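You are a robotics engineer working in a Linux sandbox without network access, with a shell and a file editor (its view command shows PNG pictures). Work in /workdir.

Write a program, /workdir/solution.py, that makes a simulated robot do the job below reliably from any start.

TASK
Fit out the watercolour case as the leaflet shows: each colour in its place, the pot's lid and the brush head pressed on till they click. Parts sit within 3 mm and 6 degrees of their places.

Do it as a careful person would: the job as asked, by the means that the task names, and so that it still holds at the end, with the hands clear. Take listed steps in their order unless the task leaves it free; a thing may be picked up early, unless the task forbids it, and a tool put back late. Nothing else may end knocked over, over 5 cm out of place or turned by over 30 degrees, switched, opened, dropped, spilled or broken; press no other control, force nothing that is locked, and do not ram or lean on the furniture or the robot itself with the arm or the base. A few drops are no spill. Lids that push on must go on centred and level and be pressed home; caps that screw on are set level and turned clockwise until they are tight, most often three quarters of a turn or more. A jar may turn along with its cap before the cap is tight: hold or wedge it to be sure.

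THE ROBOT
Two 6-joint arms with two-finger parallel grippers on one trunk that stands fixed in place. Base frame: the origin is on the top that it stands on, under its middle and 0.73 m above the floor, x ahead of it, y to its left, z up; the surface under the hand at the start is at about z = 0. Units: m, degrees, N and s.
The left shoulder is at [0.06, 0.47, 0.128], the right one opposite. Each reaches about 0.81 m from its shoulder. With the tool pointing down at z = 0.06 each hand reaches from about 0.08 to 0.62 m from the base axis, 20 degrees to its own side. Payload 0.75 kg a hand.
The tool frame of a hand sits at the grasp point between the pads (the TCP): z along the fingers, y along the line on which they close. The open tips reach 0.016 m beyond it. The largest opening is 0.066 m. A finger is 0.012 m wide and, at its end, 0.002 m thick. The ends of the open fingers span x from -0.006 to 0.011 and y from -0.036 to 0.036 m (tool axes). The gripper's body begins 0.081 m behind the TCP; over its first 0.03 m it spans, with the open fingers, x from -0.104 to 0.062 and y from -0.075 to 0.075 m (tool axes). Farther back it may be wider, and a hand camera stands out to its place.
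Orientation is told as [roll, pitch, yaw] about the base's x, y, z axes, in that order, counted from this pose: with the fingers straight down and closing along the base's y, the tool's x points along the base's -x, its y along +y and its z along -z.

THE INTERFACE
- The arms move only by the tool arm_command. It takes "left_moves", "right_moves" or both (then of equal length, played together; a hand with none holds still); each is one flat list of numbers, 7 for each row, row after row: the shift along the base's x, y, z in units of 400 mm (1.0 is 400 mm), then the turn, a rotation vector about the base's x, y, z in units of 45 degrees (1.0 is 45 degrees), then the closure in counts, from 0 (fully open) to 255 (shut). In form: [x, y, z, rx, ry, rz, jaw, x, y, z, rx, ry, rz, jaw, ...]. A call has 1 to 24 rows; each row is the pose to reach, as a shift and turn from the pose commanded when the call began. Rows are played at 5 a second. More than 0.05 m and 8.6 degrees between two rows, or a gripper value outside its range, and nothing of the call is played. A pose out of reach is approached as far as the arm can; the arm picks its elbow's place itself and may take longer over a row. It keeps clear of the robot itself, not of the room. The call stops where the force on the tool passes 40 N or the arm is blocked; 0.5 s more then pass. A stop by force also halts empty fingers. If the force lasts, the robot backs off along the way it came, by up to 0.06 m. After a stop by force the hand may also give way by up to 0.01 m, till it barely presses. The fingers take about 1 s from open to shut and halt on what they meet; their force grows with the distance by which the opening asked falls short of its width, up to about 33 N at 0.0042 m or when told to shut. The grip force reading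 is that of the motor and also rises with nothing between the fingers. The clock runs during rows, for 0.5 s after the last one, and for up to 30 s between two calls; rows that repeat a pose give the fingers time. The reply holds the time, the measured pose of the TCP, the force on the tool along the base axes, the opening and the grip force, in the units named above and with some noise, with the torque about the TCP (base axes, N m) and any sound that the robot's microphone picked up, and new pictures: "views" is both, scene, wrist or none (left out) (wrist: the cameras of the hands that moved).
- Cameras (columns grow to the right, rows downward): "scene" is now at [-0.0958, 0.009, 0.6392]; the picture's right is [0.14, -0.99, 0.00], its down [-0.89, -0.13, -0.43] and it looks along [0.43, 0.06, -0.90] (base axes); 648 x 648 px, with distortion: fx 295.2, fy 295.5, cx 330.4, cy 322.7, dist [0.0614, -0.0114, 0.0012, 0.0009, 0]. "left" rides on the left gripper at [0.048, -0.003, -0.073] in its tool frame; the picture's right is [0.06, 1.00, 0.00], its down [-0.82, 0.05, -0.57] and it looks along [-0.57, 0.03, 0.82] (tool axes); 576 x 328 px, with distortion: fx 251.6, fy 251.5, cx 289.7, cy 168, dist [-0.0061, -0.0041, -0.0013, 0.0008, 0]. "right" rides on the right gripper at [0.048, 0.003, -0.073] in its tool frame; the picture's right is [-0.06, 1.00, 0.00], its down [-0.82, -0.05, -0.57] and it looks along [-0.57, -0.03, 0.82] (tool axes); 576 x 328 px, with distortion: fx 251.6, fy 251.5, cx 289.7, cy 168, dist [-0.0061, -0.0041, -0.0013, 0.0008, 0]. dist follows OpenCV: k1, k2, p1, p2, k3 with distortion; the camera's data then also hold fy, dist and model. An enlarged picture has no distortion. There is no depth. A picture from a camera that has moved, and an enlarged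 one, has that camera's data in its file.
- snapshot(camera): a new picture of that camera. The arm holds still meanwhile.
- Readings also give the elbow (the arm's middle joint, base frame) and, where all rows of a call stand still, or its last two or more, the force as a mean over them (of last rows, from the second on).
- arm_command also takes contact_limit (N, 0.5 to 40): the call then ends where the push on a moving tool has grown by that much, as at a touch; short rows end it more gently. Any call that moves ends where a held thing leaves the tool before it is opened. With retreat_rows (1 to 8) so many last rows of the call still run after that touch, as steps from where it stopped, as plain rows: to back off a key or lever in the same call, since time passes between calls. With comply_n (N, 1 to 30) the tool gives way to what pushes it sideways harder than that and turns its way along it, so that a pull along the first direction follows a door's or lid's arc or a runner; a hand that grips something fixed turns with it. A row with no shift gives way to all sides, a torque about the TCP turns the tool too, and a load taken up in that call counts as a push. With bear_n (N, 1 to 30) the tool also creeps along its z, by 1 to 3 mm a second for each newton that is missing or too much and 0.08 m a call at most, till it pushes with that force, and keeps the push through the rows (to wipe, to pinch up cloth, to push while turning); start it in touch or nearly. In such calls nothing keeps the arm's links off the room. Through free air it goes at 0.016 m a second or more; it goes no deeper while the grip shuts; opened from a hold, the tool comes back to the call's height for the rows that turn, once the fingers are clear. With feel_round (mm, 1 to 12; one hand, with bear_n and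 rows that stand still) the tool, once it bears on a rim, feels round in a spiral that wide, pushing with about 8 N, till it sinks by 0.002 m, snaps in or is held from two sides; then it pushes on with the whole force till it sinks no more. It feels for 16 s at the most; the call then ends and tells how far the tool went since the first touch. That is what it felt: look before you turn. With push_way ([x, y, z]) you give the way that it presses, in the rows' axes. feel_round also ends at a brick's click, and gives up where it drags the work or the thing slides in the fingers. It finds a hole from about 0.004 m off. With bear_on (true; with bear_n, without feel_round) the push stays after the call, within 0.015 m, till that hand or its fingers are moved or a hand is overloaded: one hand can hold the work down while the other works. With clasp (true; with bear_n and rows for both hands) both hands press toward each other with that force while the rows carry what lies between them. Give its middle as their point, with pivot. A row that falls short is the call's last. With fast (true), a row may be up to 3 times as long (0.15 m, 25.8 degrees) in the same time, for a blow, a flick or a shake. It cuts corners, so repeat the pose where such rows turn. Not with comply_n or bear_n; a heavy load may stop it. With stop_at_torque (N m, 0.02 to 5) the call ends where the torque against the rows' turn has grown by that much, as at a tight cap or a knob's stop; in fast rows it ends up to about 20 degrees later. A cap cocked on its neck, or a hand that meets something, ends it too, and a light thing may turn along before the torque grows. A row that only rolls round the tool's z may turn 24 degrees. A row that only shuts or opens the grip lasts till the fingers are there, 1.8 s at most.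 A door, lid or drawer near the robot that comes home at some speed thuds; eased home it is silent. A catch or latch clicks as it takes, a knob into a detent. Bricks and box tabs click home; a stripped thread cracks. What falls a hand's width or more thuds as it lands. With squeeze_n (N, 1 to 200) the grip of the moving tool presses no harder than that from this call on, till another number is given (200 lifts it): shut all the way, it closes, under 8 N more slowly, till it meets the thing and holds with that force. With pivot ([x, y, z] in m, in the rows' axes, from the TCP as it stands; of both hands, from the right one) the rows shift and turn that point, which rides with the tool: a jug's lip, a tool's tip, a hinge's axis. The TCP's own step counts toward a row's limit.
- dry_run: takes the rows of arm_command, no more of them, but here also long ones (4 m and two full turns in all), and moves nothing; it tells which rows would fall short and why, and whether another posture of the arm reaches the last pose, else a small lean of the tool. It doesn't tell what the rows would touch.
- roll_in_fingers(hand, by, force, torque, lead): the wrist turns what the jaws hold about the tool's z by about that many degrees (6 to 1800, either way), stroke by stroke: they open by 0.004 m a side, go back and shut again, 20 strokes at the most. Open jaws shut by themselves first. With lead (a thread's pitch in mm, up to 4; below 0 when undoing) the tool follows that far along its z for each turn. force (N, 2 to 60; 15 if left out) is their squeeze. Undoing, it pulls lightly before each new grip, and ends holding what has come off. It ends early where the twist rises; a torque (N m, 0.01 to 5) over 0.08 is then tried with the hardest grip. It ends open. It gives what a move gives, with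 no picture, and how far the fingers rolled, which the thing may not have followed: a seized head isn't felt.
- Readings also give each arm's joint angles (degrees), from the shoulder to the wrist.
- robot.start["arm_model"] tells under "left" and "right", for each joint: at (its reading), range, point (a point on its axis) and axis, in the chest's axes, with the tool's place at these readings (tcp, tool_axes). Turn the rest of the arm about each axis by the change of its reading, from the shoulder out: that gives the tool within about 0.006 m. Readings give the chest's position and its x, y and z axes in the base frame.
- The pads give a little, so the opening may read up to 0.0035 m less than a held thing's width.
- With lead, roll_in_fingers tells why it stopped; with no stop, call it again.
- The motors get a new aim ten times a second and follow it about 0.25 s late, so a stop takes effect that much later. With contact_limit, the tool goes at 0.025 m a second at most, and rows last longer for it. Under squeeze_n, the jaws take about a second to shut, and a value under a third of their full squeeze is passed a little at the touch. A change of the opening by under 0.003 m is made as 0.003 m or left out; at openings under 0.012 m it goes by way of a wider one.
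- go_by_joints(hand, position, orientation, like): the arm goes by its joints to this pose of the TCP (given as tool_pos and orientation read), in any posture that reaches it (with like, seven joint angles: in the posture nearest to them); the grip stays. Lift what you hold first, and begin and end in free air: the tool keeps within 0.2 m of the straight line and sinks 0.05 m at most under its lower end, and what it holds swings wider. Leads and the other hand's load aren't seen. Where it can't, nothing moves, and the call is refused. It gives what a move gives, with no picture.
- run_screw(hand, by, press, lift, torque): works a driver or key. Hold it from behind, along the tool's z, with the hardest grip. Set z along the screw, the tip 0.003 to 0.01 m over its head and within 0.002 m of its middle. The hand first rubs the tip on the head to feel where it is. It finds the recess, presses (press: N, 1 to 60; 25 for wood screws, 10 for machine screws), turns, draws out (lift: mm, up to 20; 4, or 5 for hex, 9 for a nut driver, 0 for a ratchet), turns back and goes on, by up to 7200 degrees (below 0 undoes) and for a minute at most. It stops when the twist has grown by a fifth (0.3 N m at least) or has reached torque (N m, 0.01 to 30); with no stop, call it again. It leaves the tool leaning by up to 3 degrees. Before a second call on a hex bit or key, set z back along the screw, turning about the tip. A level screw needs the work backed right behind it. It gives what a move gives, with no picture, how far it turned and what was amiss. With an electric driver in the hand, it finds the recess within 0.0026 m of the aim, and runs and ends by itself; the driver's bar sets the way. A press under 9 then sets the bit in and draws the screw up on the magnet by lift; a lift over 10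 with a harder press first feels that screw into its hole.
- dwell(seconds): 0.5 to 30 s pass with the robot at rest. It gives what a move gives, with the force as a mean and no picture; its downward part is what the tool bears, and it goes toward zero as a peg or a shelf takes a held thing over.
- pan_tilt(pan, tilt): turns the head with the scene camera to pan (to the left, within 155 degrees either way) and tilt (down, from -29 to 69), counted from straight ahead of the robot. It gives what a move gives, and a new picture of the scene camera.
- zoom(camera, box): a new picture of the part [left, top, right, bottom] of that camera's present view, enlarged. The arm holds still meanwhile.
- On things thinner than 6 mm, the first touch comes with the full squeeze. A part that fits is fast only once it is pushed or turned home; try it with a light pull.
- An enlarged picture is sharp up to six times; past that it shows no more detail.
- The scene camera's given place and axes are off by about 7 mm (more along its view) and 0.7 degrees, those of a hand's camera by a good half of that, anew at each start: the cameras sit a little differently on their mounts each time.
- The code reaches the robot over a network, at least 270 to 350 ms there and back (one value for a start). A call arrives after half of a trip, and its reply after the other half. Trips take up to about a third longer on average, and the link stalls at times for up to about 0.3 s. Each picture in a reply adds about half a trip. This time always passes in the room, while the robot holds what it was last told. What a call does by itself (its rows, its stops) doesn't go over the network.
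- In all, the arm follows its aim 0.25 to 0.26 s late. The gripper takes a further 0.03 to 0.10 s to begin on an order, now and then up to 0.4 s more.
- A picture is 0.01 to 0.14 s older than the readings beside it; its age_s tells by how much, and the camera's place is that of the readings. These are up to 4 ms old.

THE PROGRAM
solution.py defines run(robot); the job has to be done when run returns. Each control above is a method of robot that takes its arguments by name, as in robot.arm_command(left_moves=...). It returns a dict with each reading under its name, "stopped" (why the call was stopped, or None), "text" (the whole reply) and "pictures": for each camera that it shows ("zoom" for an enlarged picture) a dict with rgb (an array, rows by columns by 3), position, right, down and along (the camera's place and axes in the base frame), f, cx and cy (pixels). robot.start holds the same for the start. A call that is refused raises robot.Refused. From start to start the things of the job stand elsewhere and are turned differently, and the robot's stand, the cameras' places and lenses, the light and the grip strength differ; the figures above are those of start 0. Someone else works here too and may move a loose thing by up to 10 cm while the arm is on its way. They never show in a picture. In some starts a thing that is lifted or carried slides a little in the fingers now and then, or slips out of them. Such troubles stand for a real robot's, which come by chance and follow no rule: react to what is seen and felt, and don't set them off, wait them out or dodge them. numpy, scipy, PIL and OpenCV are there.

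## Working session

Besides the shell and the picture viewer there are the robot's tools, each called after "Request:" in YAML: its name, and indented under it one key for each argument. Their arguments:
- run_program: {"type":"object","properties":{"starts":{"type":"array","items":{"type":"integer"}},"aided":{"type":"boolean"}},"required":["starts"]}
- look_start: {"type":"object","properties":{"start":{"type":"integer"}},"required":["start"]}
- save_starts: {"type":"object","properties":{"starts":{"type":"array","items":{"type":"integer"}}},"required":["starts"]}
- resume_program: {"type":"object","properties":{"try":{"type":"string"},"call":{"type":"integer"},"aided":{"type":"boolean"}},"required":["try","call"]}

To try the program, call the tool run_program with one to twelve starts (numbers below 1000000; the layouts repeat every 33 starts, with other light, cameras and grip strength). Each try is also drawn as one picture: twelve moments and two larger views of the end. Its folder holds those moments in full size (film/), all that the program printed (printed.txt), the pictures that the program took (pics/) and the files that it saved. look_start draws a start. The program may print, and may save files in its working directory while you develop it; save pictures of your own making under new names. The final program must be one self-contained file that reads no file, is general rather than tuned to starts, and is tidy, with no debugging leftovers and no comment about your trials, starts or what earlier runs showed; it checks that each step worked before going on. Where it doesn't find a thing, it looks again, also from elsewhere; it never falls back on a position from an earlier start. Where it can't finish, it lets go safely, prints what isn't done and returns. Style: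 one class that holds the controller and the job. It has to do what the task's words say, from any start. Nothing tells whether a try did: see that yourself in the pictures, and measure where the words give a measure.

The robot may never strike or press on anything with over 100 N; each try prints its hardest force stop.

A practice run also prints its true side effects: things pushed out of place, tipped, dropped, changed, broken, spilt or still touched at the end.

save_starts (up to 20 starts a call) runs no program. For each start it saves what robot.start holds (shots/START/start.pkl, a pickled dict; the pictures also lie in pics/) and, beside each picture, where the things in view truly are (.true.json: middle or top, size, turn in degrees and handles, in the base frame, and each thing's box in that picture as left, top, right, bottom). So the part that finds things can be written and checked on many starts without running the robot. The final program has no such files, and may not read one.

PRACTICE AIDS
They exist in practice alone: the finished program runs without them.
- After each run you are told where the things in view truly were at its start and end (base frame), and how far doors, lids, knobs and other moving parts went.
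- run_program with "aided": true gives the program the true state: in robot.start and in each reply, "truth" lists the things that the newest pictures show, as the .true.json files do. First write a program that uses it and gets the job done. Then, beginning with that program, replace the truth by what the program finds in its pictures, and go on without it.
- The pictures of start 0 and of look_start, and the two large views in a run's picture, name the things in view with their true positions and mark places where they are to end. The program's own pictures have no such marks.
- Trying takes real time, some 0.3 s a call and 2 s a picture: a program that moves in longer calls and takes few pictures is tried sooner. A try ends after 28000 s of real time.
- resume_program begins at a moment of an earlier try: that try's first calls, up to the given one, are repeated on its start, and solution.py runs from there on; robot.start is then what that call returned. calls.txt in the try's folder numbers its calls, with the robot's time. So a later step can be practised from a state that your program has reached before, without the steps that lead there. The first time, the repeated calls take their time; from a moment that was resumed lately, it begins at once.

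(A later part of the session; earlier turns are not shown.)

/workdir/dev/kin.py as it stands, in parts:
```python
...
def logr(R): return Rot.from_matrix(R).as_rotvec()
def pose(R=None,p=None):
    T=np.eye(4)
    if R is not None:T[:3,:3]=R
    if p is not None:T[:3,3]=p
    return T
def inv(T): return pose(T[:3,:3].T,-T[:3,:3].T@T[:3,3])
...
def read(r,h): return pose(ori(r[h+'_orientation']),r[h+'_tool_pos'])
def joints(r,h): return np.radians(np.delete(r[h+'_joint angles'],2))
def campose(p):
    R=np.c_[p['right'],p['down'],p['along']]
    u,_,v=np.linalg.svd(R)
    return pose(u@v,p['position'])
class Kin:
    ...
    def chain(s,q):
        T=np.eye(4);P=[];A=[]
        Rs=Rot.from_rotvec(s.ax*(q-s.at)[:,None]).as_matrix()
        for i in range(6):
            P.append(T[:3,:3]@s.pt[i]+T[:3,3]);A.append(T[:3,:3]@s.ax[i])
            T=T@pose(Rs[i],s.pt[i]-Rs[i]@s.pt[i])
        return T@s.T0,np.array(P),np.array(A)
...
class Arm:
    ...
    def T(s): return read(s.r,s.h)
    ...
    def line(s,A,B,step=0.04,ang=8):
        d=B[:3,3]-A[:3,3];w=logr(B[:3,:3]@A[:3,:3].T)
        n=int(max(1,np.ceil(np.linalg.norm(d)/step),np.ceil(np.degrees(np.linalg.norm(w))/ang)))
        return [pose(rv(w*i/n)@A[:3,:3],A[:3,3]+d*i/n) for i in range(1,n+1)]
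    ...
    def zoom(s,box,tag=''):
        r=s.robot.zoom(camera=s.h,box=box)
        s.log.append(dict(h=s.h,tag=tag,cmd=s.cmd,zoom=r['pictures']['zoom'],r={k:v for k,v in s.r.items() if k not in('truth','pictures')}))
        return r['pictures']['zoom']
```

View /tmp/a.png

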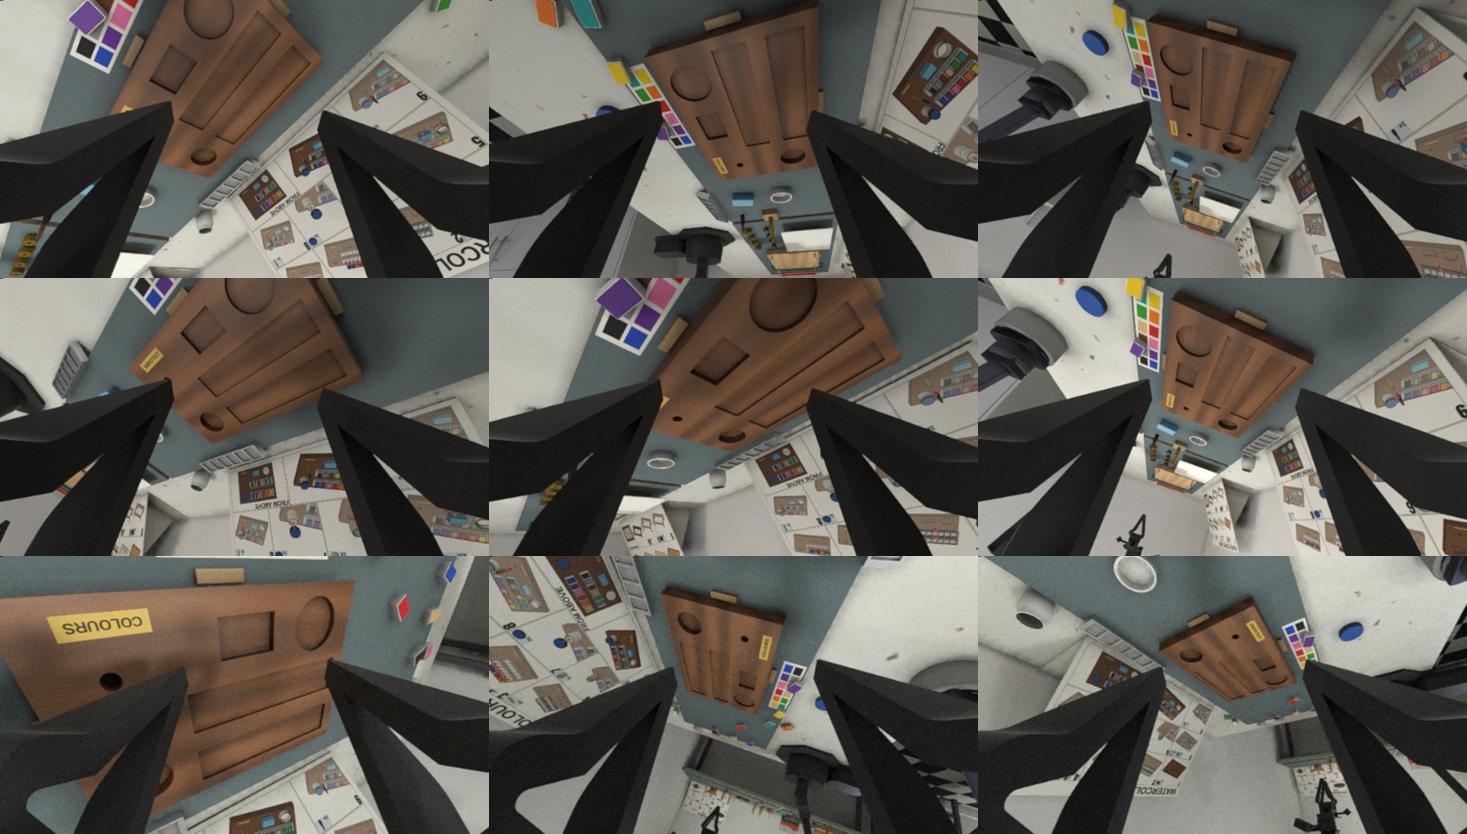

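```bash
cd /workdir; cat > dev/vis.py <<'EOF'
import numpy as np,cv2
from kin import *
def view(p):
    img=np.asarray(p['rgb']);f=p['f']
    if p.get('dist') is not None:
        K=np.array([[f,0,p['cx']],[0,p.get('fy',f),p['cy']],[0,0,1]]);K2=K.copy();K2[1,1]=f
        img=cv2.undistort(img,K,np.array(p['dist'],float),None,K2)
    return dict(rgb=img,img=cv2.GaussianBlur(img.astype(np.float32),(0,0),0.8),T=campose(p),f=f,c=np.array([p['cx'],p['cy']]))
def app(T,P): return P@T[:3,:3].T+T[:3,3]
def proj(v,P,T=None):
    C=app(inv(v['T'] if T is None else T),np.asarray(P,float))
    return C[...,:2]/C[...,2:]*v['f']+v['c']
def hit(v,uv,z):
    d=np.c_[(np.atleast_2d(uv)-v['c'])/v['f'],np.ones(len(np.atleast_2d(uv)))]@v['T'][:3,:3].T
    o=v['T'][:3,3];return o+d*((z-o[2])/d[:,2:])
def rect(v,x0,x1,y0,y1,z,res):
    X,Y=np.meshgrid(np.arange(x1,x0,-res),np.arange(y1,y0,-res),indexing='ij')
    uv=proj(v,np.stack([X,Y,X*0+z],-1)).astype(np.float32)
    return cv2.remap(v['rgb'],uv[...,0],uv[...,1],cv2.INTER_CUBIC)
def save(f,im): cv2.imwrite(f,np.clip(im,0,255).astype(np.uint8)[...,::-1])
EOF
cd dev; python - <<'EOF'
import pickle
from vis import *
d=pickle.load(open('../runs/006_start0/log.pkl','rb'))
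print(d['log'][3]['r']['pictures'].keys() if d['log'][3]['r']['pictures'] else '', d['start']['pictures']['left'].keys())
v=view(d['sc'][0])
im=rect(v,0.22,0.48,-0.1,0.26,0.032,0.00025).copy()
for k in range(0,im.shape[1],80): cv2.line(im,(k,0),(k,8),(255,255,0));cv2.putText(im,'%d'%round(260-k/4),(k,20),0,0.4,(255,255,0))
for k in range(0,im.shape[0],80): cv2.line(im,(0,k),(8,k),(255,255,0));cv2.putText(im,'%d'%round(480-k/4),(10,k+4),0,0.4,(255,255,0))
save('/tmp/a.png',im)
EOF
```

```text
 dict_keys(['position', 'right', 'down', 'along', 'f', 'cx', 'cy', 'fy', 'dist', 'model', 'age_s', 'rgb'])
```

View /tmp/a.png

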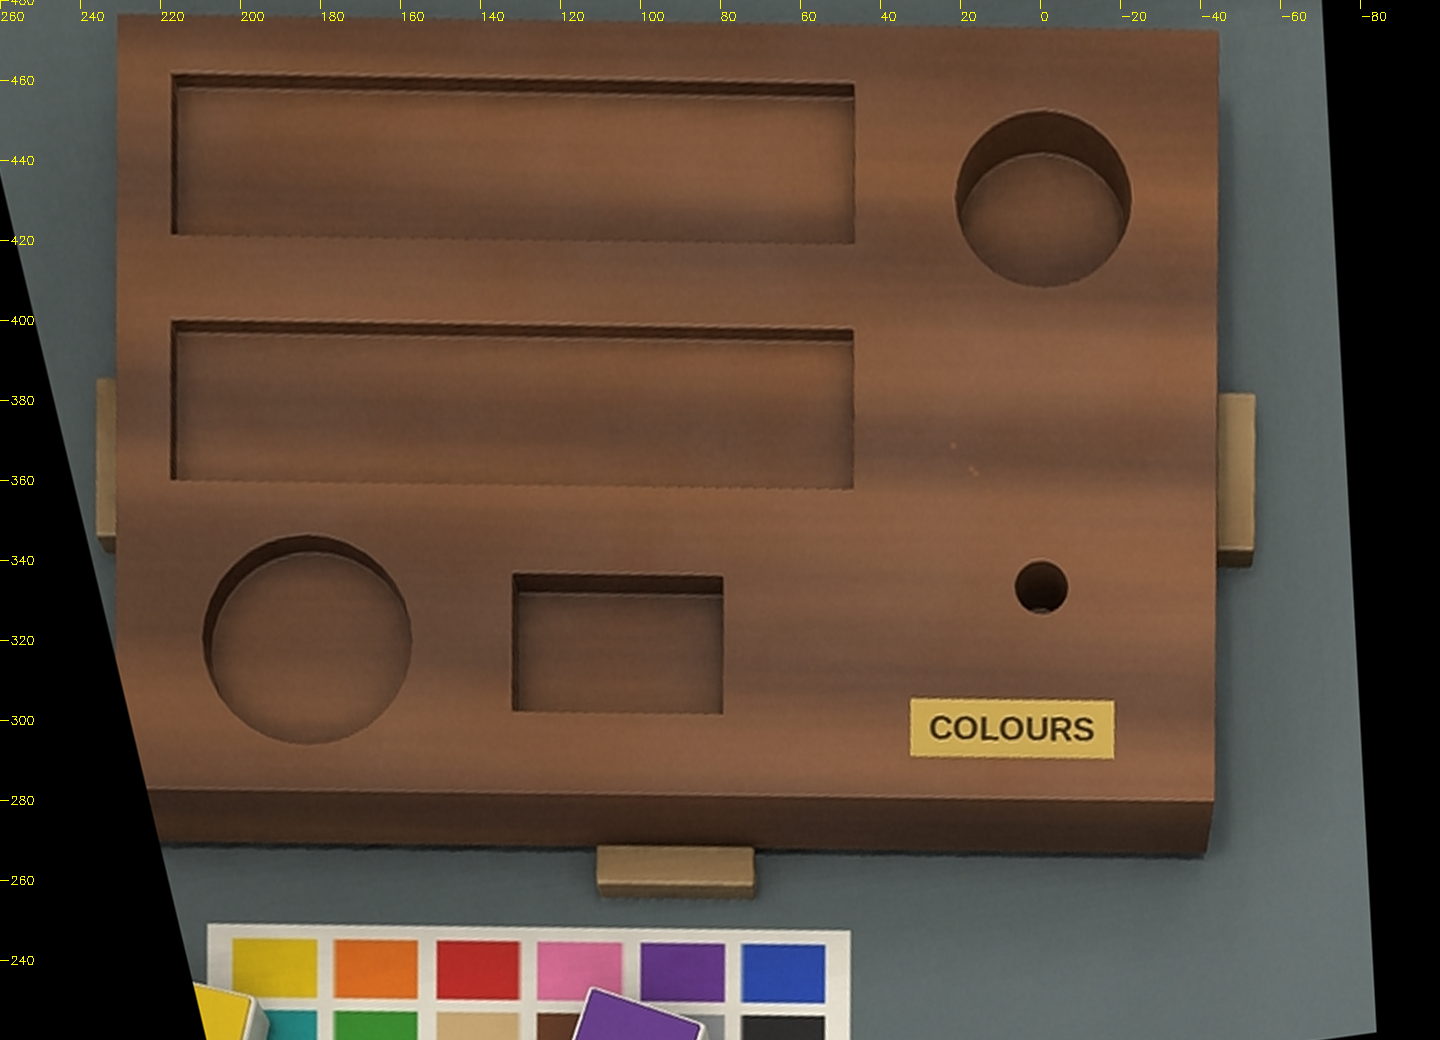

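```bash
cd /workdir/dev; cat >> vis.py <<'EOF'

def grab(img,uv):
    sh=uv.shape[:-1];m=uv.reshape(-1,2).astype(np.float32);n=len(m)
    pad=(-n)%1024
    m=np.concatenate([m,np.zeros((pad,2),np.float32)]).reshape(-1,1024,2)
    out=cv2.remap(img,m,None,cv2.INTER_LINEAR,borderMode=cv2.BORDER_REPLICATE)
    return out.reshape(len(m)*1024,-1)[:n].reshape(sh+(-1,))
def tensor(v,s):
    k=('S',s)
    if k not in v:
        g=cv2.GaussianBlur(v['rgb'].astype(np.float32),(0,0),s)
        gx=cv2.Sobel(g,-1,1,0)/8*s;gy=cv2.Sobel(g,-1,0,1)/8*s
        S=np.dstack([(gx*gx).mean(2),(gx*gy).mean(2),(gy*gy).mean(2)])
        if 'mask' in v:S[v['mask']>0]=0
        S[:2]=S[-2:]=0;S[:,:2]=S[:,-2:]=0
        v[k]=S
    return v[k]
def support(v,uv,n,s,g0=2.):
    S=grab(tensor(v,s),uv)
    a=S[...,0]*n[...,0]**2+2*S[...,1]*n[...,0]*n[...,1]+S[...,2]*n[...,1]**2
    b=S[...,0]+S[...,2]-a
    g=np.maximum(np.sqrt(np.maximum(a,0))-1.5*np.sqrt(np.maximum(b,0)),0)
    return g/(g+g0)
def normals(v,P,D,T=None):
    uv=proj(v,P,T);t=proj(v,P+D*1e-4,T)-uv
    t/=np.linalg.norm(t,axis=-1,keepdims=True)+1e-12
    return uv,np.stack([-t[...,1],t[...,0]],-1)
def inside(v,uv,m=3):
    H,W=v['rgb'].shape[:2]
    ok=(uv[:,0]>m)&(uv[:,1]>m)&(uv[:,0]<W-1-m)&(uv[:,1]<H-1-m)
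    if 'mask' in v: ok[ok]&=v['mask'][uv[ok,1].round().astype(int),uv[ok,0].round().astype(int)]==0
    return ok
def find(v,uv,n,reach,gmin=1.5):
    k=np.arange(-reach-2,reach+3);t=np.c_[n[:,1],-n[:,0]]
    pts=uv[:,None,None]+n[:,None,None]*k[None,:,None,None]+t[:,None,None]*np.array([-2,-1,0,1,2])[None,None,:,None]
    pr=grab(v['img'],pts).mean(2)
    g=np.sqrt(((pr[:,2:]-pr[:,:-2])**2).mean(2))/2
    pk=(g[:,1:-1]>=g[:,:-2])&(g[:,1:-1]>g[:,2:])
    sc=g[:,1:-1]*pk*np.exp(-0.5*(k[2:-2]/(0.6*reach))**2)
    i=sc.argmax(1);r=np.arange(len(uv))
    a,b,c=g[r,i],g[r,i+1],g[r,i+2]
    off=k[2:-2][i]+np.clip(0.5*(a-c)/np.minimum(a-2*b+c,-1e-6),-.5,.5)
    return off,np.where(pk[r,i]&(b>gmin),b,0)
def seg(a,b,step,n1=(0,0,1),n2=None):
    a=np.array(a,float);b=np.array(b,float);L=np.linalg.norm(b-a)
    t=(np.arange(step)+0.75)/(step+0.5)
    P=a+t[:,None]*(b-a)
    return np.c_[P,np.tile((b-a)/L,(step,1)),np.tile(n1,(step,1)),np.tile(n1 if n2 is None else n2,(step,1))]
def rectedges(cx,cy,z,w,l,nx,ny,kind='top'):
    c=[(cx+w/2,cy+l/2),(cx-w/2,cy+l/2),(cx-w/2,cy-l/2),(cx+w/2,cy-l/2)]
    out=[]
    for i,(n,N) in enumerate(zip([nx,ny,nx,ny],[(0,1,0),(-1,0,0),(0,-1,0),(1,0,0)])):
        N={'top':(0,0,1),'floor':-np.array(N),'foot':N}[kind]
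        out.append(seg(c[i]+(z,),c[(i+1)%4]+(z,),n,N))
    return np.vstack(out)
def circ(cx,cy,z,d,n,kind='top'):
    a=np.arange(n)*2*np.pi/n;u=np.c_[np.cos(a),np.sin(a),0*a]
    N={'top':np.tile([0,0,1],(n,1)),'floor':-u,'foot':u}[kind]
    return np.c_[u*d/2+[cx,cy,z],-u[:,1],u[:,0],0*a,N,N]
def visible(E,c,th=0.05):
    d=c-E[:,:3];d/=np.linalg.norm(d,axis=1)[:,None]
    return ((d*E[:,6:9]).sum(1)>th)|((d*E[:,9:12]).sum(1)>th)
def draw(v,uv,sc=2,col=(0,255,0),im=None):
    if im is None: im=cv2.resize(v['rgb'],None,fx=sc,fy=sc,interpolation=cv2.INTER_CUBIC)
    for p in uv:
        if np.abs(p).max()<5000: cv2.circle(im,tuple(int(x) for x in np.round(((p+.5)*sc-.5)*16)),10,col,-1,cv2.LINE_AA,4)
    return im
def twist(x): return pose(rv(x[3:]),x[:3])
EOF
cat > casefit.py <<'EOF'
import pickle
from vis import *
from scipy.optimize import least_squares
d=pickle.load(open('../runs/006_start0/log.pkl','rb'))
names='W L H p1x p1y p2x p2y pw pl pd dx dy dd ddep bx by bw bl bd ox oy od odep hx hy hd lx ly lw ll'.split()
g0=dict(W=190,L=270,H=20,p1x=61,p1y=38,p2x=0,p2y=38,pw=39.6,pl=167.6,pd=4,dx=-57.5,dy=88,dd=51.6,ddep=6,bx=-58,by=11,bw=33.6,bl=51.6,bd=7,ox=53,oy=-92,od=43,odep=12,hx=-43,hy=-92,hd=13,lx=-77.5,ly=-85,lw=14,ll=50)
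def model(x):
    g=dict(zip(names,np.array(x)/1000));G=type('G',(),g)
    return np.vstack([rectedges(0,0,0,G.W,G.L,24,32),rectedges(0,0,-G.H,G.W,G.L,8,10,'foot')]+
     [rectedges(a,b,z,w,l,nx,ny,k) for a,b,w,l,dp,nx,ny in[(G.p1x,G.p1y,G.pw,G.pl,G.pd,6,22),(G.p2x,G.p2y,G.pw,G.pl,G.pd,6,22),(G.bx,G.by,G.bw,G.bl,G.bd,6,8)] for z,k in((0,'top'),(-dp,'floor'))]+
     [circ(a,b,z,dd,24,k) for a,b,dd,dp in[(G.dx,G.dy,G.dd,G.ddep),(G.ox,G.oy,G.od,G.odep)] for z,k in((0,'top'),(-dp,'floor'))]+
     [circ(G.hx,G.hy,0,G.hd,12),rectedges(G.lx,G.ly,0,G.lw,G.ll,3,8)])
def coarse(v,E,T):
    E=E[visible(E,T[:3,3])][::3]
    best=None
    for roll in np.radians(np.arange(-6,7,2)):
      for dz in(-0.012,0,0.012):
        T2=T@twist(np.r_[0,0,dz,0,0,roll])
        uv,n=normals(v,E[:,:3],E[:,3:6],T2);ok=inside(v,uv)
        st=v['f']/250*2
        sh=np.stack(np.meshgrid(np.arange(-15,16)*st,np.arange(-15,16)*st),-1).reshape(-1,2)
        s=support(v,uv[ok]+sh[:,None],n[ok],max(1.5,round(st*.7,1))).mean(1)
        i=s.argmax()
        if best is None or s[i]>best[0]:best=(s[i],T2@twist(np.r_[0,0,0,sh[i,1]/v['f'],-sh[i,0]/v['f'],0]))
    return best[1]
def meas(v,E,T,reach):
    idx=np.where(visible(E,T[:3,3],0.15))[0]
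    uv,n=normals(v,E[idx,:3],E[idx,3:6],T);ok=inside(v,uv)&(app(inv(T),E[idx,:3])[:,2]>0.02);idx=idx[ok];uv=uv[ok];n=n[ok]
    off,g=find(v,uv,n,reach);k=g>0
    return idx[k],uv[k]+n[k]*off[k,None],n[k]
def fit(v,E,T,reaches=(8,6,4,3,2,2)):
    for r in reaches:
        idx,uv,n=meas(v,E,T,r)
        res=least_squares(lambda x:((proj(v,E[idx,:3],T@twist(x))-uv)*n).sum(1),np.zeros(6),loss='cauchy',f_scale=r/8,x_scale=0.01,max_nfev=15)
        T=T@twist(res.x)
    return T,np.median(np.abs(res.fun)),len(idx)
def fingermask(h):
    ims=np.array([view(e['r']['pictures'][h])['rgb'] for e in d['log'] if e['tag']=='cal' and e['h']==h])
    m=(np.percentile(ims.mean(3),60,axis=0)<55).astype(np.uint8)
    return cv2.dilate(m,np.ones((9,9)))
if __name__=='__main__':
    x=np.array([g0[k] for k in names],float);E=model(x)
    C=pose(None,[0.372,0.09,0.032])
    V=[]
    for p in d['sc'][:3]:
        v=view(p);v['h']='scene';V.append(v)
    M={h:fingermask(h) for h in('left','right')}
    for e in d['log']:
        if e['tag']=='cal':
            v=view(e['r']['pictures'][e['h']]);v['h']=e['h'];v['e']=e;v['mask']=M[e['h']];V.append(v)
    for v in V:
        T=coarse(v,E,inv(C)@v['T']);v['P'],m,n=fit(v,E,T);v['m']=m
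        D=inv(v['T'])@C@v['P']
        print(v['h'],round(m,2),n,(D[:3,3]*1000).round(1),np.degrees(logr(D[:3,:3])).round(1))
    pickle.dump([{k:a for k,a in v.items() if isinstance(k,str)} for v in V],open('/tmp/V.pkl','wb'))
    ims=[draw(v,proj(v,E[visible(E,v['P'][:3,3]),:3],v['P']),1)[:328,:576] for v in V[3:9]+V[-6:]]
    save('/tmp/a.png',np.vstack([np.hstack(ims[i:i+3]) for i in range(0,12,3)]))
EOF
time python casefit.py
```

```text
scene 0.35 428 [-2.3  1.2  9.7] [-0.1  0.5 -0.5]
scene 0.08 99 [  9.7  -6.  -11.9] [-1.2 -0.2 -0.6]
scene 0.34 213 [-2.4  1.4 10.4] [-0.1  0.5 -0.5]
left 0.35 346 [ 8.3 -1.   9.7] [-0.8  2.5  2.3]
left 0.26 368 [12.1 -9.3 -3.2] [3.5 0.5 1.1]
left 0.24 383 [13.6 -3.5 -1.6] [3.7 1.6 1. ]
left 0.31 359 [10.7  1.4  6.9] [0.5 2.4 2.7]
left 0.2 347 [ 8.8 -1.8 10.3] [-1.3  0.3  2.6]
left 0.22 398 [13.7 -4.3 -0.8] [3.4 1.4 1.8]
left 0.23 388 [12.8 -6.9  0.5] [2.3 0.1 2.8]
left 0.3 316 [ 9.2 -9.4  1.7] [1.3 1.8 2.7]
left 0.19 259 [11.5 -7.3  1.4] [2.6 1.4 2.1]
left 0.25 327 [-5.8  1.2 10. ] [-0.7 -2.8 -0.2]
left 0.23 341 [11.5 -6.5 -3.2] [3.7 1.2 0.8]
left 0.22 348 [13.  -7.2 -0.9] [3.4 0.4 2. ]
left 0.29 419 [12.6 -6.7 -1.2] [3.3 1.1 1.8]
left 0.19 256 [11.7 -0.7  5. ] [1.4 2.4 2.3]
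left 0.3 331 [12.7 -5.6  0.2] [2.7 1.5 1.9]
left 0.37 359 [9.4 1.6 8. ] [-0.1  2.8  2.5]
left 0.23 352 [ 5.2  3.  13.8] [-2.4 -0.6  1.2]
left 0.19 366 [ 5.3 -1.8 13.3] [-2.7 -0.1  1.5]
left 0.26 338 [12.7 -4.9 -0. ] [2.8 2.  1.5]
left 0.5 262 [ 7.5 -7.7  0.5] [2.6 2.5 0.8]
left 0.16 328 [-2.1 -0.4 13.3] [-2.5 -0.9 -0.8]
left 0.27 294 [7.8 4.7 9.7] [-0.6  2.2  2.7]
left 0.44 332 [-14.2   0.2   8.2] [-1.6 -1.4 -0.7]
left 0.35 346 [ 3.8  5.8 12.7] [-1.6  1.4  2.4]
left 0.24 382 [12.  -3.3  6.5] [0.  1.1 3. ]
left 0.24 256 [-9.6 -0.2  8.8] [-0.9 -2.5 -0.5]
right 0.21 351 [2.7 7.  7.7] [ 0.2 -0.1  1. ]
right 0.32 416 [-15.4  -4.8   5.3] [-0.6 -0.5  0.8]
right 0.32 421 [-13.6  -1.1   8.8] [-0.8  0.2  0.7]
right 0.2 290 [ 9.9 -4.8  2.1] [ 0.7 -0.5  0.3]
right 0.25 345 [-18.1  -0.1   4.7] [-0.9 -0.3  0.8]
right 0.35 417 [-14.   -1.1   7.5] [-0.9 -0.4  0.6]
right 0.28 380 [-2.7  6.5  8.4] [-0.1  0.   0.7]
right 0.22 367 [ 8.3 -0.2  6.5] [ 0.7 -0.6  0.6]
right 0.22 381 [-18.9  -4.5   3.1] [-0.9 -0.5  0.7]
right 0.24 328 [7.4 0.7 6.1] [ 0.4 -0.   0.7]
right 0.2 335 [-7.2  3.9 10.3] [-0.1  0.   0.9]
right 0.25 348 [3.5 5.9 7. ] [ 0.6 -0.   0.5]
right 0.29 403 [-17.9  -5.7   3.6] [-0.7 -0.4  0.9]
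right 0.29 350 [-12.6   1.2   9.2] [-0.3 -0.2  1. ]
right 0.32 387 [-16.1   2.7   4.5] [-0.9 -0.2  0.5]
right 0.22 360 [-7.6  1.6 11.1] [-0.1 -0.3  0.9]
right 0.23 386 [6.3 1.2 7.8] [ 0.5 -0.3  0.7]
right 0.36 307 [ 9.3 -2.2  3.9] [ 1.  -0.4  0.4]
right 0.3 402 [-7.5  3.  10.8] [-0.4  0.1  0.9]
right 0.31 299 [ 9.4 -8.3  0.2] [ 0.8 -1.   0. ]
right 0.23 369 [ 1.2  1.5 11.3] [ 0.3 -0.3  1. ]
right 0.21 341 [-6.3  4.2 10.2] [-0.2 -0.1  0.8]
right 0.28 407 [-16.8  -0.9   5.7] [-0.5 -0.   0.8]
right 0.29 329 [-17.3  -3.6   4.6] [-0.7 -0.3  0.9]
right 0.31 394 [-14.4  -1.9   8. ] [-0.4  0.   0.8]
right 0.31 389 [-9.2  9.   6.9] [-0.1  0.1  0.6]
real	0m8.309s
user	0m8.090s
sys	0m1.109s
```

```bash
cd /workdir/dev; cat > ba.py <<'EOF'
from casefit import *
V=pickle.load(open('/tmp/V.pkl','rb'))
V=[v for i,v in enumerate(V) if i!=1]
x=np.array([g0[k] for k in names],float)
free=[i for i,k in enumerate(names) if k!='L']
for it,reach in enumerate([3,3,2,2,2]):
    E=model(x)
    dE=[(model(x+np.eye(len(x))[i]*0.01)[:,:3]-E[:,:3])/0.01 for i in free]
    H=np.zeros((len(free),)*2);b=np.zeros(len(free));ms=[]
    for v in V:
        v['P'],m,n=fit(v,E,v['P'],(reach+1,reach));v['m']=m;ms.append(m)
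        idx,uv,n=meas(v,E,v['P'],reach+(v['h']=='scene'))
        f=lambda P,T:((proj(v,P,T)-uv)*n).sum(1)
        r=f(E[idx,:3],v['P']);w=1/(1+(r/0.3)**2)*(4 if v['h']=='scene' else 1)
        Jg=np.array([(f(E[idx,:3]+a[idx]*0.01,v['P'])-r)/0.01 for a in dE]).T
        Jp=np.array([(f(E[idx,:3],v['P']@twist(e*1e-5))-r)/1e-5 for e in np.eye(6)]).T
        W=np.sqrt(w)[:,None];Jg*=W;Jp*=W;r=r*W[:,0]
        Q=np.linalg.qr(Jp)[0];Jg-=Q@(Q.T@Jg)
        H+=Jg.T@Jg;b+=Jg.T@r
    x[free]-=np.linalg.solve(H,b)*1.3
    print(np.mean(ms))
print({k:round(float(a),2) for k,a in zip(names,x)})
pickle.dump([{k:a for k,a in v.items() if isinstance(k,str)} for v in V],open('/tmp/V2.pkl','wb'))
E=model(x)
v=V[0];save('/tmp/a.png',draw(v,proj(v,E[visible(E,v['P'][:3,3]),:3],v['P']),2))
EOF
time python ba.py
cat > armfit.py <<'EOF'
import pickle
from vis import *
from scipy.optimize import least_squares
np.set_printoptions(suppress=True,linewidth=200)
d=pickle.load(open('../runs/006_start0/log.pkl','rb'))
V=pickle.load(open('/tmp/V2.pkl','rb'))
for h in('left','right'):
    K=Kin(d['start'],h)
    W=[v for v in V if v['h']==h and v['m']<0.3]
    X=inv(read(d['start'],h))@campose(d['start']['pictures'][h])
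    Xs=[inv(read(v['e']['r'],h))@v['T'] for v in W]
    X=pose(Rot.from_matrix([a[:3,:3] for a in Xs]).mean().as_matrix(),np.mean([a[:3,3] for a in Xs],0))
    print(h,len(W),'X',X.round(4),np.std([a[:3,3] for a in Xs],0))
    Q=np.array([K.ik(v['T']@inv(X),joints(v['e']['r'],h)) for v in W])
    print('q vs read',np.degrees(Q-[joints(v['e']['r'],h) for v in W]).std(0).round(3),np.degrees(Q-[joints(v['e']['r'],h) for v in W]).mean(0).round(3))
    def tq(q):
        T,P,A=K.chain(q)
        ms=[(0.8,(P[1]+P[2])/2,1),(0.7,(P[2]+P[4])/2,2),(0.9,T[:3,3]-0.13*T[:3,2],5),(0.1,T[:3,3]-0.1*T[:3,2]+0.05*T[:3,0],5)]
        return np.array([sum(np.cross(c-P[j],[0,0,-9.8*m])@A[j] for m,c,k in ms if k>=j) for j in range(6)])
    TQ=np.array([tq(q) for q in Q])
    def res(x,mode):
        C=pose(rv([0,0,x[3]]),x[:3]);out=[]
        for v,q,t in zip(W,Q,TQ):
            dq=x[4:10]+(x[16:22]*t if mode>0 else 0)+(x[22:28]*np.tanh(t/0.03) if mode>1 else 0)
            D=inv(K.fk(q+dq)@X@twist(x[10:16]))@C@v['P']
            out.append(np.r_[D[:3,3]*1000,np.degrees(logr(D[:3,:3]))*4])
        return np.r_[np.ravel(out),x[4:]*2]
    for mode in range(3):
        x=np.zeros(28);x[:3]=[0.372,0.09,0.032]
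        s=least_squares(res,x,args=(mode,),x_scale=0.01,loss='soft_l1');x=s.x
        r=s.fun[:len(W)*6].reshape(-1,6)/[1,1,1,4,4,4]
        print(mode,'rms',np.sqrt((r**2).mean(0)).round(2),'C',x[:3].round(4),np.degrees(x[3]).round(2),'\n  dq',np.degrees(x[4:10]).round(2),'mount',(x[10:13]*1000).round(1),np.degrees(x[13:16]).round(2),'\n  compl',np.degrees(x[16:22]).round(2),'back',np.degrees(x[22:28]).round(2))
    C=pose(rv([0,0,x[3]]),x[:3])
    for v,q,t in zip(W,Q,TQ):
        qt=K.ik(C@v['P']@inv(X@twist(x[10:16])),q)
        print(np.degrees(q).round(0),np.degrees(qt-q).round(2),t.round(2),np.degrees(K.ik(v['e']['cmd'],q)-q).round(1))
EOF
python armfit.py
```

```text
0.2823705186278425
0.19507936927467812
0.17459925631958162
0.170313526227203
0.16800138123546707
{'W': 188.8, 'L': 270.0, 'H': 21.64, 'p1x': 60.52, 'p1y': 37.95, 'p2x': 0.72, 'p2y': 37.95, 'pw': 39.79, 'pl': 167.66, 'pd': 4.74, 'dx': -57.44, 'dy': 88.05, 'dd': 51.3, 'ddep': 6.21, 'bx': -57.5, 'by': 11.97, 'bw': 34.02, 'bl': 51.96, 'bd': 6.94, 'ox': 52.42, 'oy': -92.03, 'od': 42.85, 'odep': 11.5, 'hx': -42.36, 'hy': -92.09, 'hd': 12.24, 'lx': -77.22, 'ly': -85.11, 'lw': 14.24, 'll': 50.17}
left 26 X [[ 0.0595 -0.8163 -0.5746  0.0474]
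 [ 0.9982  0.0487  0.0341 -0.0026]
 [ 0.0002 -0.5756  0.8177 -0.0726]
 [ 0.      0.      0.      1.    ]] [0.00034119 0.00060716 0.00019466]
q vs read [0.038 0.078 0.138 0.039 0.048 0.04 ] [ 0.007  0.091 -0.139  0.02  -0.006  0.001]
0 rms [0.5  0.49 0.32 0.11 0.13 0.12] C [0.3666 0.0895 0.0371] 1.07 
  dq [-0.   -0.14  0.16 -2.91 -0.87  0.31] mount [-1.1 -1.7  2.5] [ 0.58  0.37 -0.12] 
  compl [0. 0. 0. 0. 0. 0.] back [0. 0. 0. 0. 0. 0.]
1 rms [0.44 0.55 0.27 0.06 0.11 0.07] C [0.3659 0.09   0.0373] 1.11 
  dq [ 0.   -0.56  0.82 -2.84 -0.81  0.33] mount [-1.1 -1.9  2.6] [ 0.57  0.38 -0.13] 
  compl [ 0.    0.04 -0.14  0.66  0.01 -1.41] back [0. 0. 0. 0. 0. 0.]
2 rms [0.44 0.55 0.26 0.06 0.11 0.07] C [0.3659 0.09   0.0373] 1.1 
  dq [-0.   -0.28  0.41 -2.84 -0.82  0.33] mount [-1.1 -1.9  2.7] [ 0.57  0.38 -0.13] 
  compl [-0.    0.04 -0.13  0.83 -0.21 -5.76] back [ 0.   -0.28  0.41 -0.04  0.03  0.16]
[ 57.   1.  90. -10.  84.   5.] [-0.07 -0.45  0.38 -2.8  -0.92  0.27] [0.   5.33 3.99 0.13 0.02 0.01] [ 0.3 -0.1 -0.7 -0.5  0.2  0.3]
[ 28.   5.  89.  16.  85. -82.] [-0.14 -0.14  0.14 -2.84 -0.67  0.2 ] [ 0.    5.7   3.98 -0.15  0.01 -0.  ] [ 0.3 -0.3 -0.1 -0.8 -0.7  0.2]
[ 11.  11.  80.  29.  99. -70.] [-0.05 -0.22  0.41 -3.08 -0.97  0.15] [ 0.    6.21  3.84 -0.3  -0.11 -0.01] [ 0.5 -0.3 -0.6 -0.5 -0.6  0.8]
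[ 35.   0.  95.  20.  79. -11.] [ 0.03 -0.45  0.43 -3.03 -0.91  0.38] [ 0.    5.23  3.99 -0.23  0.03 -0.02] [ 0.6 -0.8  0.2 -0.4  0.2  0.4]
[ 64.  -7. 117. -13.  51.  21.] [ 0.04 -0.37  0.17 -2.66 -0.81  0.23] [0.   4.34 3.91 0.11 0.17 0.  ] [ 0.7 -0.3 -0.2 -0.7  0.1  1. ]
[ 10.  -8. 106.  32.  84. -66.] [ 0.01 -0.48  0.49 -3.12 -0.98  0.28] [ 0.    4.29  3.89 -0.34 -0.06 -0.01] [ 0.2 -0.5 -0.2 -0.6 -0.8 -0.1]
[ 29. -12. 124.  35.  51. -65.] [ 0.01 -0.37  0.25 -3.03 -0.77  0.38] [ 0.    3.79  3.88 -0.27  0.11 -0.  ] [ 0.9 -0.5 -0.  -0.9 -0.7  1. ]
[ 59.   0.  95. -13.  72. -43.] [-0.03 -0.3   0.19 -2.73 -0.84  0.27] [0.   5.33 4.09 0.18 0.13 0.02] [ 0.6  0.1 -0.7 -1.2 -0.1  1.1]
[ 44.  29.  72.   5.  80. -59.] [ 0.03 -0.39  0.53 -2.9  -0.97  0.3 ] [ 0.    7.91  3.86 -0.02 -0.04 -0.  ] [ 0.  -0.4 -0.  -0.7 -0.7 -0.1]
[ 58.  23.  73.   1.  71. 127.] [-0.   -0.26  0.17 -2.77 -0.65  0.35] [ 0.    7.66  4.15 -0.05  0.2  -0.01] [-0.  -2.1  0.8  0.9 -1.5 -0.3]
[ 24.  19.  76.  27.  95. -76.] [-0.08 -0.31  0.47 -2.98 -0.86  0.23] [ 0.    7.01  3.83 -0.28 -0.12 -0.01] [ 0.1 -1.5  0.2 -0.5 -0.9 -0.5]
[ 12.  -5. 111.  33.  70. -79.] [-0.02 -0.33  0.35 -3.09 -0.91  0.25] [ 0.    4.6   3.87 -0.31  0.   -0.  ] [ 0.1 -1.   0.5 -0.5 -1.1 -0.1]
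[  4. -32. 119.  30.  82. -72.] [ 0.21 -0.68  0.42 -3.25 -0.95  0.55] [ 0.    1.87  4.08 -0.31  0.1  -0.  ] [ 0.4 -0.5  0.  -0.9 -0.5  1.2]
[ 43.  21.  76.  12.  83. -26.] [-0.03 -0.23  0.21 -2.84 -0.74  0.29] [ 0.    7.25  3.89 -0.12 -0.05 -0.01] [ 0.5  0.5 -1.3 -0.7  0.1  0.6]
[ 40.   6.  86.  12.  83. -55.] [ 0.06 -0.28  0.22 -2.94 -0.77  0.39] [ 0.    5.88  4.01 -0.1   0.04 -0.  ] [ 0.3 -1.3  0.7 -0.9 -0.8  0.1]
[38.  1. 94. 24. 84. -3.] [ 0.17 -0.42  0.38 -3.09 -1.    0.53] [ 0.    5.21  3.93 -0.29 -0.03 -0.02] [-0.2 -0.7 -0.  -0.2  0.4 -0. ]
[64.  3. 93.  2. 72. 66.] [-0.03 -0.47  0.38 -2.8  -0.92  0.26] [ 0.    5.62  4.09 -0.06  0.14 -0.01] [ 0.   0.  -0.5  0.5 -0.3 -0. ]
[ 71.  10.  95. -24.  69.  51.] [ 0.03 -0.33  0.17 -2.74 -0.82  0.3 ] [0.   6.13 3.9  0.23 0.03 0.01] [ 0.1  0.2  0.   0.2  0.1 -0.2]
[ 39.  25.  75.  15.  94. -55.] [ 0.03 -0.25  0.36 -2.91 -0.88  0.31] [ 0.    7.46  3.71 -0.15 -0.2  -0.02] [ 0.2 -0.  -0.6 -0.5 -0.5 -0.2]
[ 52.  41.  38.  -3. 111. -63.] [-0.04 -0.03 -0.05 -2.72 -0.55  0.31] [ 0.    8.76  3.75  0.07 -0.16 -0.01] [ 0.5 -0.2 -0.5 -0.8 -0.4 -0.5]
[ 75.  38.  58. -28.  97.  87.] [ 0.02 -0.38  0.25 -2.65 -0.77  0.29] [ 0.    8.53  3.79  0.29 -0.16  0.01] [ 0.  -1.6 -0.   0.5 -0.1  0.3]
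[33. 15. 97. 33. 72. 10.] [ 0.01 -0.31  0.3  -3.06 -0.76  0.5 ] [ 0.    6.39  3.62 -0.35 -0.12 -0.02] [-0.4 -0.8 -0.3  0.5  0.6 -0.9]
[ 35.  24.  65.  31.  88. 125.] [-0.12 -0.11  0.17 -2.88 -0.52  0.32] [ 0.    7.69  4.03 -0.4   0.05  0.01] [ 0.  -0.5  0.3  1.  -1.1 -0.5]
[ 30.  -7. 106.  30.  71.  33.] [ 0.06 -0.31  0.23 -3.08 -0.76  0.41] [ 0.    4.5   4.02 -0.36  0.06 -0.02] [-0.5 -0.6  0.2  0.6  0.1 -1.2]
[ 54. -15. 117.  -6.  58. -12.] [-0.02 -0.36  0.08 -2.74 -0.63  0.25] [0.   3.71 4.08 0.07 0.2  0.01] [ 0.8 -0.3 -0.1 -1.  -0.1  0.6]
[ 47.  22.  71.   7.  80. 129.] [-0.09 -0.27  0.27 -2.75 -0.63  0.22] [ 0.    7.55  4.07 -0.12  0.11 -0.  ] [-0.5 -1.   0.8  0.9 -1.6 -0.3]
right 26 X [[-0.0595 -0.8168 -0.5739  0.0477]
 [ 0.9982 -0.0483 -0.0348  0.003 ]
 [ 0.0007 -0.5749  0.8182 -0.0723]
 [ 0.      0.      0.      1.    ]] [0.00030635 0.00027525 0.00016299]
q vs read [0.049 0.047 0.087 0.044 0.068 0.049] [ 0.029  0.005 -0.02  -0.059  0.045  0.05 ]
0 rms [0.57 0.65 0.33 0.06 0.1  0.07] C [0.3533 0.083  0.0393] 0.08 
  dq [ 0.   -0.51 -0.04  1.13  0.29  0.21] mount [-3.6 -2.4 -3.8] [-0.08 -0.37  0.01] 
  compl [0. 0. 0. 0. 0. 0.] back [0. 0. 0. 0. 0. 0.]
1 rms [0.57 0.65 0.34 0.05 0.09 0.07] C [0.3532 0.0824 0.04  ] 0.04 
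  dq [ 0.   -0.73  0.63  1.11  0.36  0.23] mount [-3.7 -2.3 -3.8] [-0.07 -0.39  0.03] 
  compl [-0.    0.02 -0.15  0.18 -0.04 -2.95] back [0. 0. 0. 0. 0. 0.]
2 rms [0.56 0.65 0.33 0.05 0.09 0.07] C [0.3532 0.0824 0.04  ] 0.04 
  dq [ 0.   -0.36  0.33  1.11  0.36  0.23] mount [-3.7 -2.3 -3.8] [-0.07 -0.38  0.02] 
  compl [ 0.    0.02 -0.16 -0.01 -0.03  1.74] back [-0.   -0.36  0.33  0.04  0.01 -0.17]
[58. 30. 73. 24. 57. 44.] [ 0.06 -0.63  0.11  1.1   0.32  0.34] [ 0.    8.23  4.1  -0.28  0.18 -0.02] [ 0.  -0.7  0.5  1.7 -0.8 -1.2]
[ 57. -18. 111.  -2.  58. -43.] [ 0.1  -0.67 -0.09  1.04  0.36  0.23] [0.   3.58 4.27 0.06 0.31 0.02] [ 0.2 -1.   0.7 -1.2 -0.2  0.8]
[ 54. -24. 114.   5.  62. -10.] [-0.43 -0.58 -0.32  1.47  0.64 -0.52] [ 0.    2.86  4.26 -0.05  0.29 -0.  ] [ 0.2 -0.4  0.1 -0.5  0.4  0.9]
[ 68.  42.  44.  -4.  80. 129.] [ 0.01 -0.93  0.72  1.13 -0.07  0.35] [ 0.    9.22  4.16  0.01  0.2  -0.01] [ 0.1 -1.7  2.2  1.  -2.9 -0.1]
[ 49.  15.  94.  29.  51. -52.] [-0.01 -0.6   0.12  1.19  0.35  0.1 ] [ 0.    6.76  4.   -0.23  0.17 -0.  ] [-0.1 -1.5  0.2 -0.7 -0.2  0.2]
[ 40. -19. 118.  24.  55. -45.] [ 0.11 -0.73  0.12  0.99  0.21  0.26] [ 0.    3.32  4.21 -0.22  0.25 -0.  ] [ 0.2 -0.6  0.2 -1.2  0.1  1.3]
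[60.  9. 83. 17. 69. 33.] [-0.01 -0.54 -0.22  1.07  0.51  0.33] [ 0.    6.3   4.17 -0.22  0.19 -0.02] [ 0.1  0.1 -0.7  1.1  0.2 -0.5]
[ 73.  25.  64.  -6.  73. 104.] [ 0.01 -0.47 -0.33  1.13  0.57  0.3 ] [ 0.    7.93  4.21  0.03  0.24 -0.02] [-0.  -1.1  1.   1.3 -2.  -0.4]
[ 39.   3.  96.  23.  59. -72.] [-0.01 -0.69  0.2   1.09  0.27  0.27] [ 0.    5.71  4.18 -0.19  0.23  0.01] [ 0.2 -1.3  0.5 -0.6 -0.7  0.3]
[61. 28. 68.  9. 65. 88.] [-0.01 -0.6   0.08  1.19  0.35  0.27] [ 0.    8.19  4.18 -0.15  0.22 -0.02] [-0.  -0.3 -0.2  1.5 -1.1 -0.9]
[ 74.  39.  51. -15.  83.  31.] [ 0.02 -0.55 -0.21  1.16  0.55  0.29] [0.   8.86 4.02 0.16 0.05 0.01] [ 0.   0.2 -1.5  0.5  0.8 -0.7]
[67. 45. 33.  1. 92. 69.] [-0.01 -0.81  0.47  1.12  0.12  0.37] [ 0.    9.22  3.99 -0.05  0.11 -0.01] [-0.6 -1.3  1.1  1.2 -1.2  0.1]
[ 56.   0.  95.   2.  58. -52.] [-0.05 -0.67  0.06  1.21  0.3   0.1 ] [0.   5.53 4.25 0.02 0.29 0.02] [ 0.2 -1.3  0.8 -1.1 -0.7  0.6]
[ 62.   9.  91. -11.  59.  -3.] [-0.02 -0.63 -0.1   1.18  0.42  0.05] [0.   6.26 4.13 0.13 0.21 0.01] [ 0.5  0.3 -1.1 -0.5  0.4  0.6]
[ 28.   1.  93.  33.  77. -54.] [-0.05 -0.91  0.62  1.07  0.01  0.16] [ 0.    5.42  4.04 -0.34  0.06 -0.01] [ 0.3 -1.3  0.6 -0.4 -0.4 -0.1]
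[ 71.  12.  84. -17.  68.  24.] [ 0.04 -0.53 -0.23  1.13  0.45  0.18] [0.   6.6  4.11 0.18 0.15 0.01] [ 0.1  0.2 -1.   0.2 -0.1  0.1]
[66. 16. 78.  4. 57. 89.] [-0.03 -0.52 -0.26  1.15  0.56  0.24] [ 0.    7.2   4.3  -0.09  0.34 -0.02] [-0.6 -0.5  0.2  1.4 -1.4 -0.7]
[ 63.  40.  49.   3.  66. 115.] [-0.01 -0.62  0.15  1.13  0.29  0.36] [ 0.    9.18  4.29 -0.08  0.32 -0.02] [-0.4 -1.4  1.9  1.4 -2.6 -0.5]
[ 56. -12. 109.  16.  56.  13.] [ 0.03 -0.69  0.14  1.11  0.1   0.04] [ 0.    4.12  4.22 -0.18  0.26 -0.02] [-0.6 -0.7  0.4  0.9 -0.1 -1.4]
[ 70.  32.  50.  -9.  79. 151.] [-0.12 -0.6  -0.08  1.29  0.42  0.17] [ 0.    8.48  4.21  0.09  0.28 -0.01] [ 0.1 -2.   2.8  0.6 -3.5  0.1]
[ 71.  15.  86. -12.  52.  80.] [ 0.03 -0.61 -0.17  1.14  0.47  0.19] [ 0.    6.97  4.22  0.07  0.31 -0.02] [-0.1 -1.6  0.5  1.5 -0.8 -1.6]
[68. 23. 73. -8. 72. 26.] [ 0.06 -0.6  -0.04  1.13  0.36  0.26] [0.   7.59 4.05 0.07 0.1  0.  ] [-0.5  0.2 -1.2  0.5  0.4 -0.4]
[ 64.  23.  64. -13.  84. -30.] [-0.1  -0.61  0.02  1.25  0.32  0.07] [0.   7.6  4.03 0.19 0.07 0.01] [ 0.1 -0.2 -0.9 -0.8  0.2  0.4]
[ 64.  17.  78.  -5.  66. -35.] [-0.03 -0.62 -0.01  1.21  0.31  0.13] [0.   7.1  4.15 0.09 0.19 0.01] [ 0.6 -1.3  0.1 -0.7 -0.   0.7]
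[ 79.  35.  44. -32.  99. -22.] [-0.02 -0.35 -0.65  1.17  0.74  0.02] [ 0.    8.43  3.85  0.37 -0.01  0.02] [ 0.4  0.3 -1.  -0.7  0.5  0.8]
[44.  7. 83. 21. 80. -6.] [-0.1  -0.57  0.13  1.16  0.27  0.06] [ 0.    6.01  4.04 -0.24  0.07 -0.02] [ 0.  -1.  -0.1  0.3  0.3  0.4]
real	0m4.286s
user	0m3.901s
sys	0m0.554s
```

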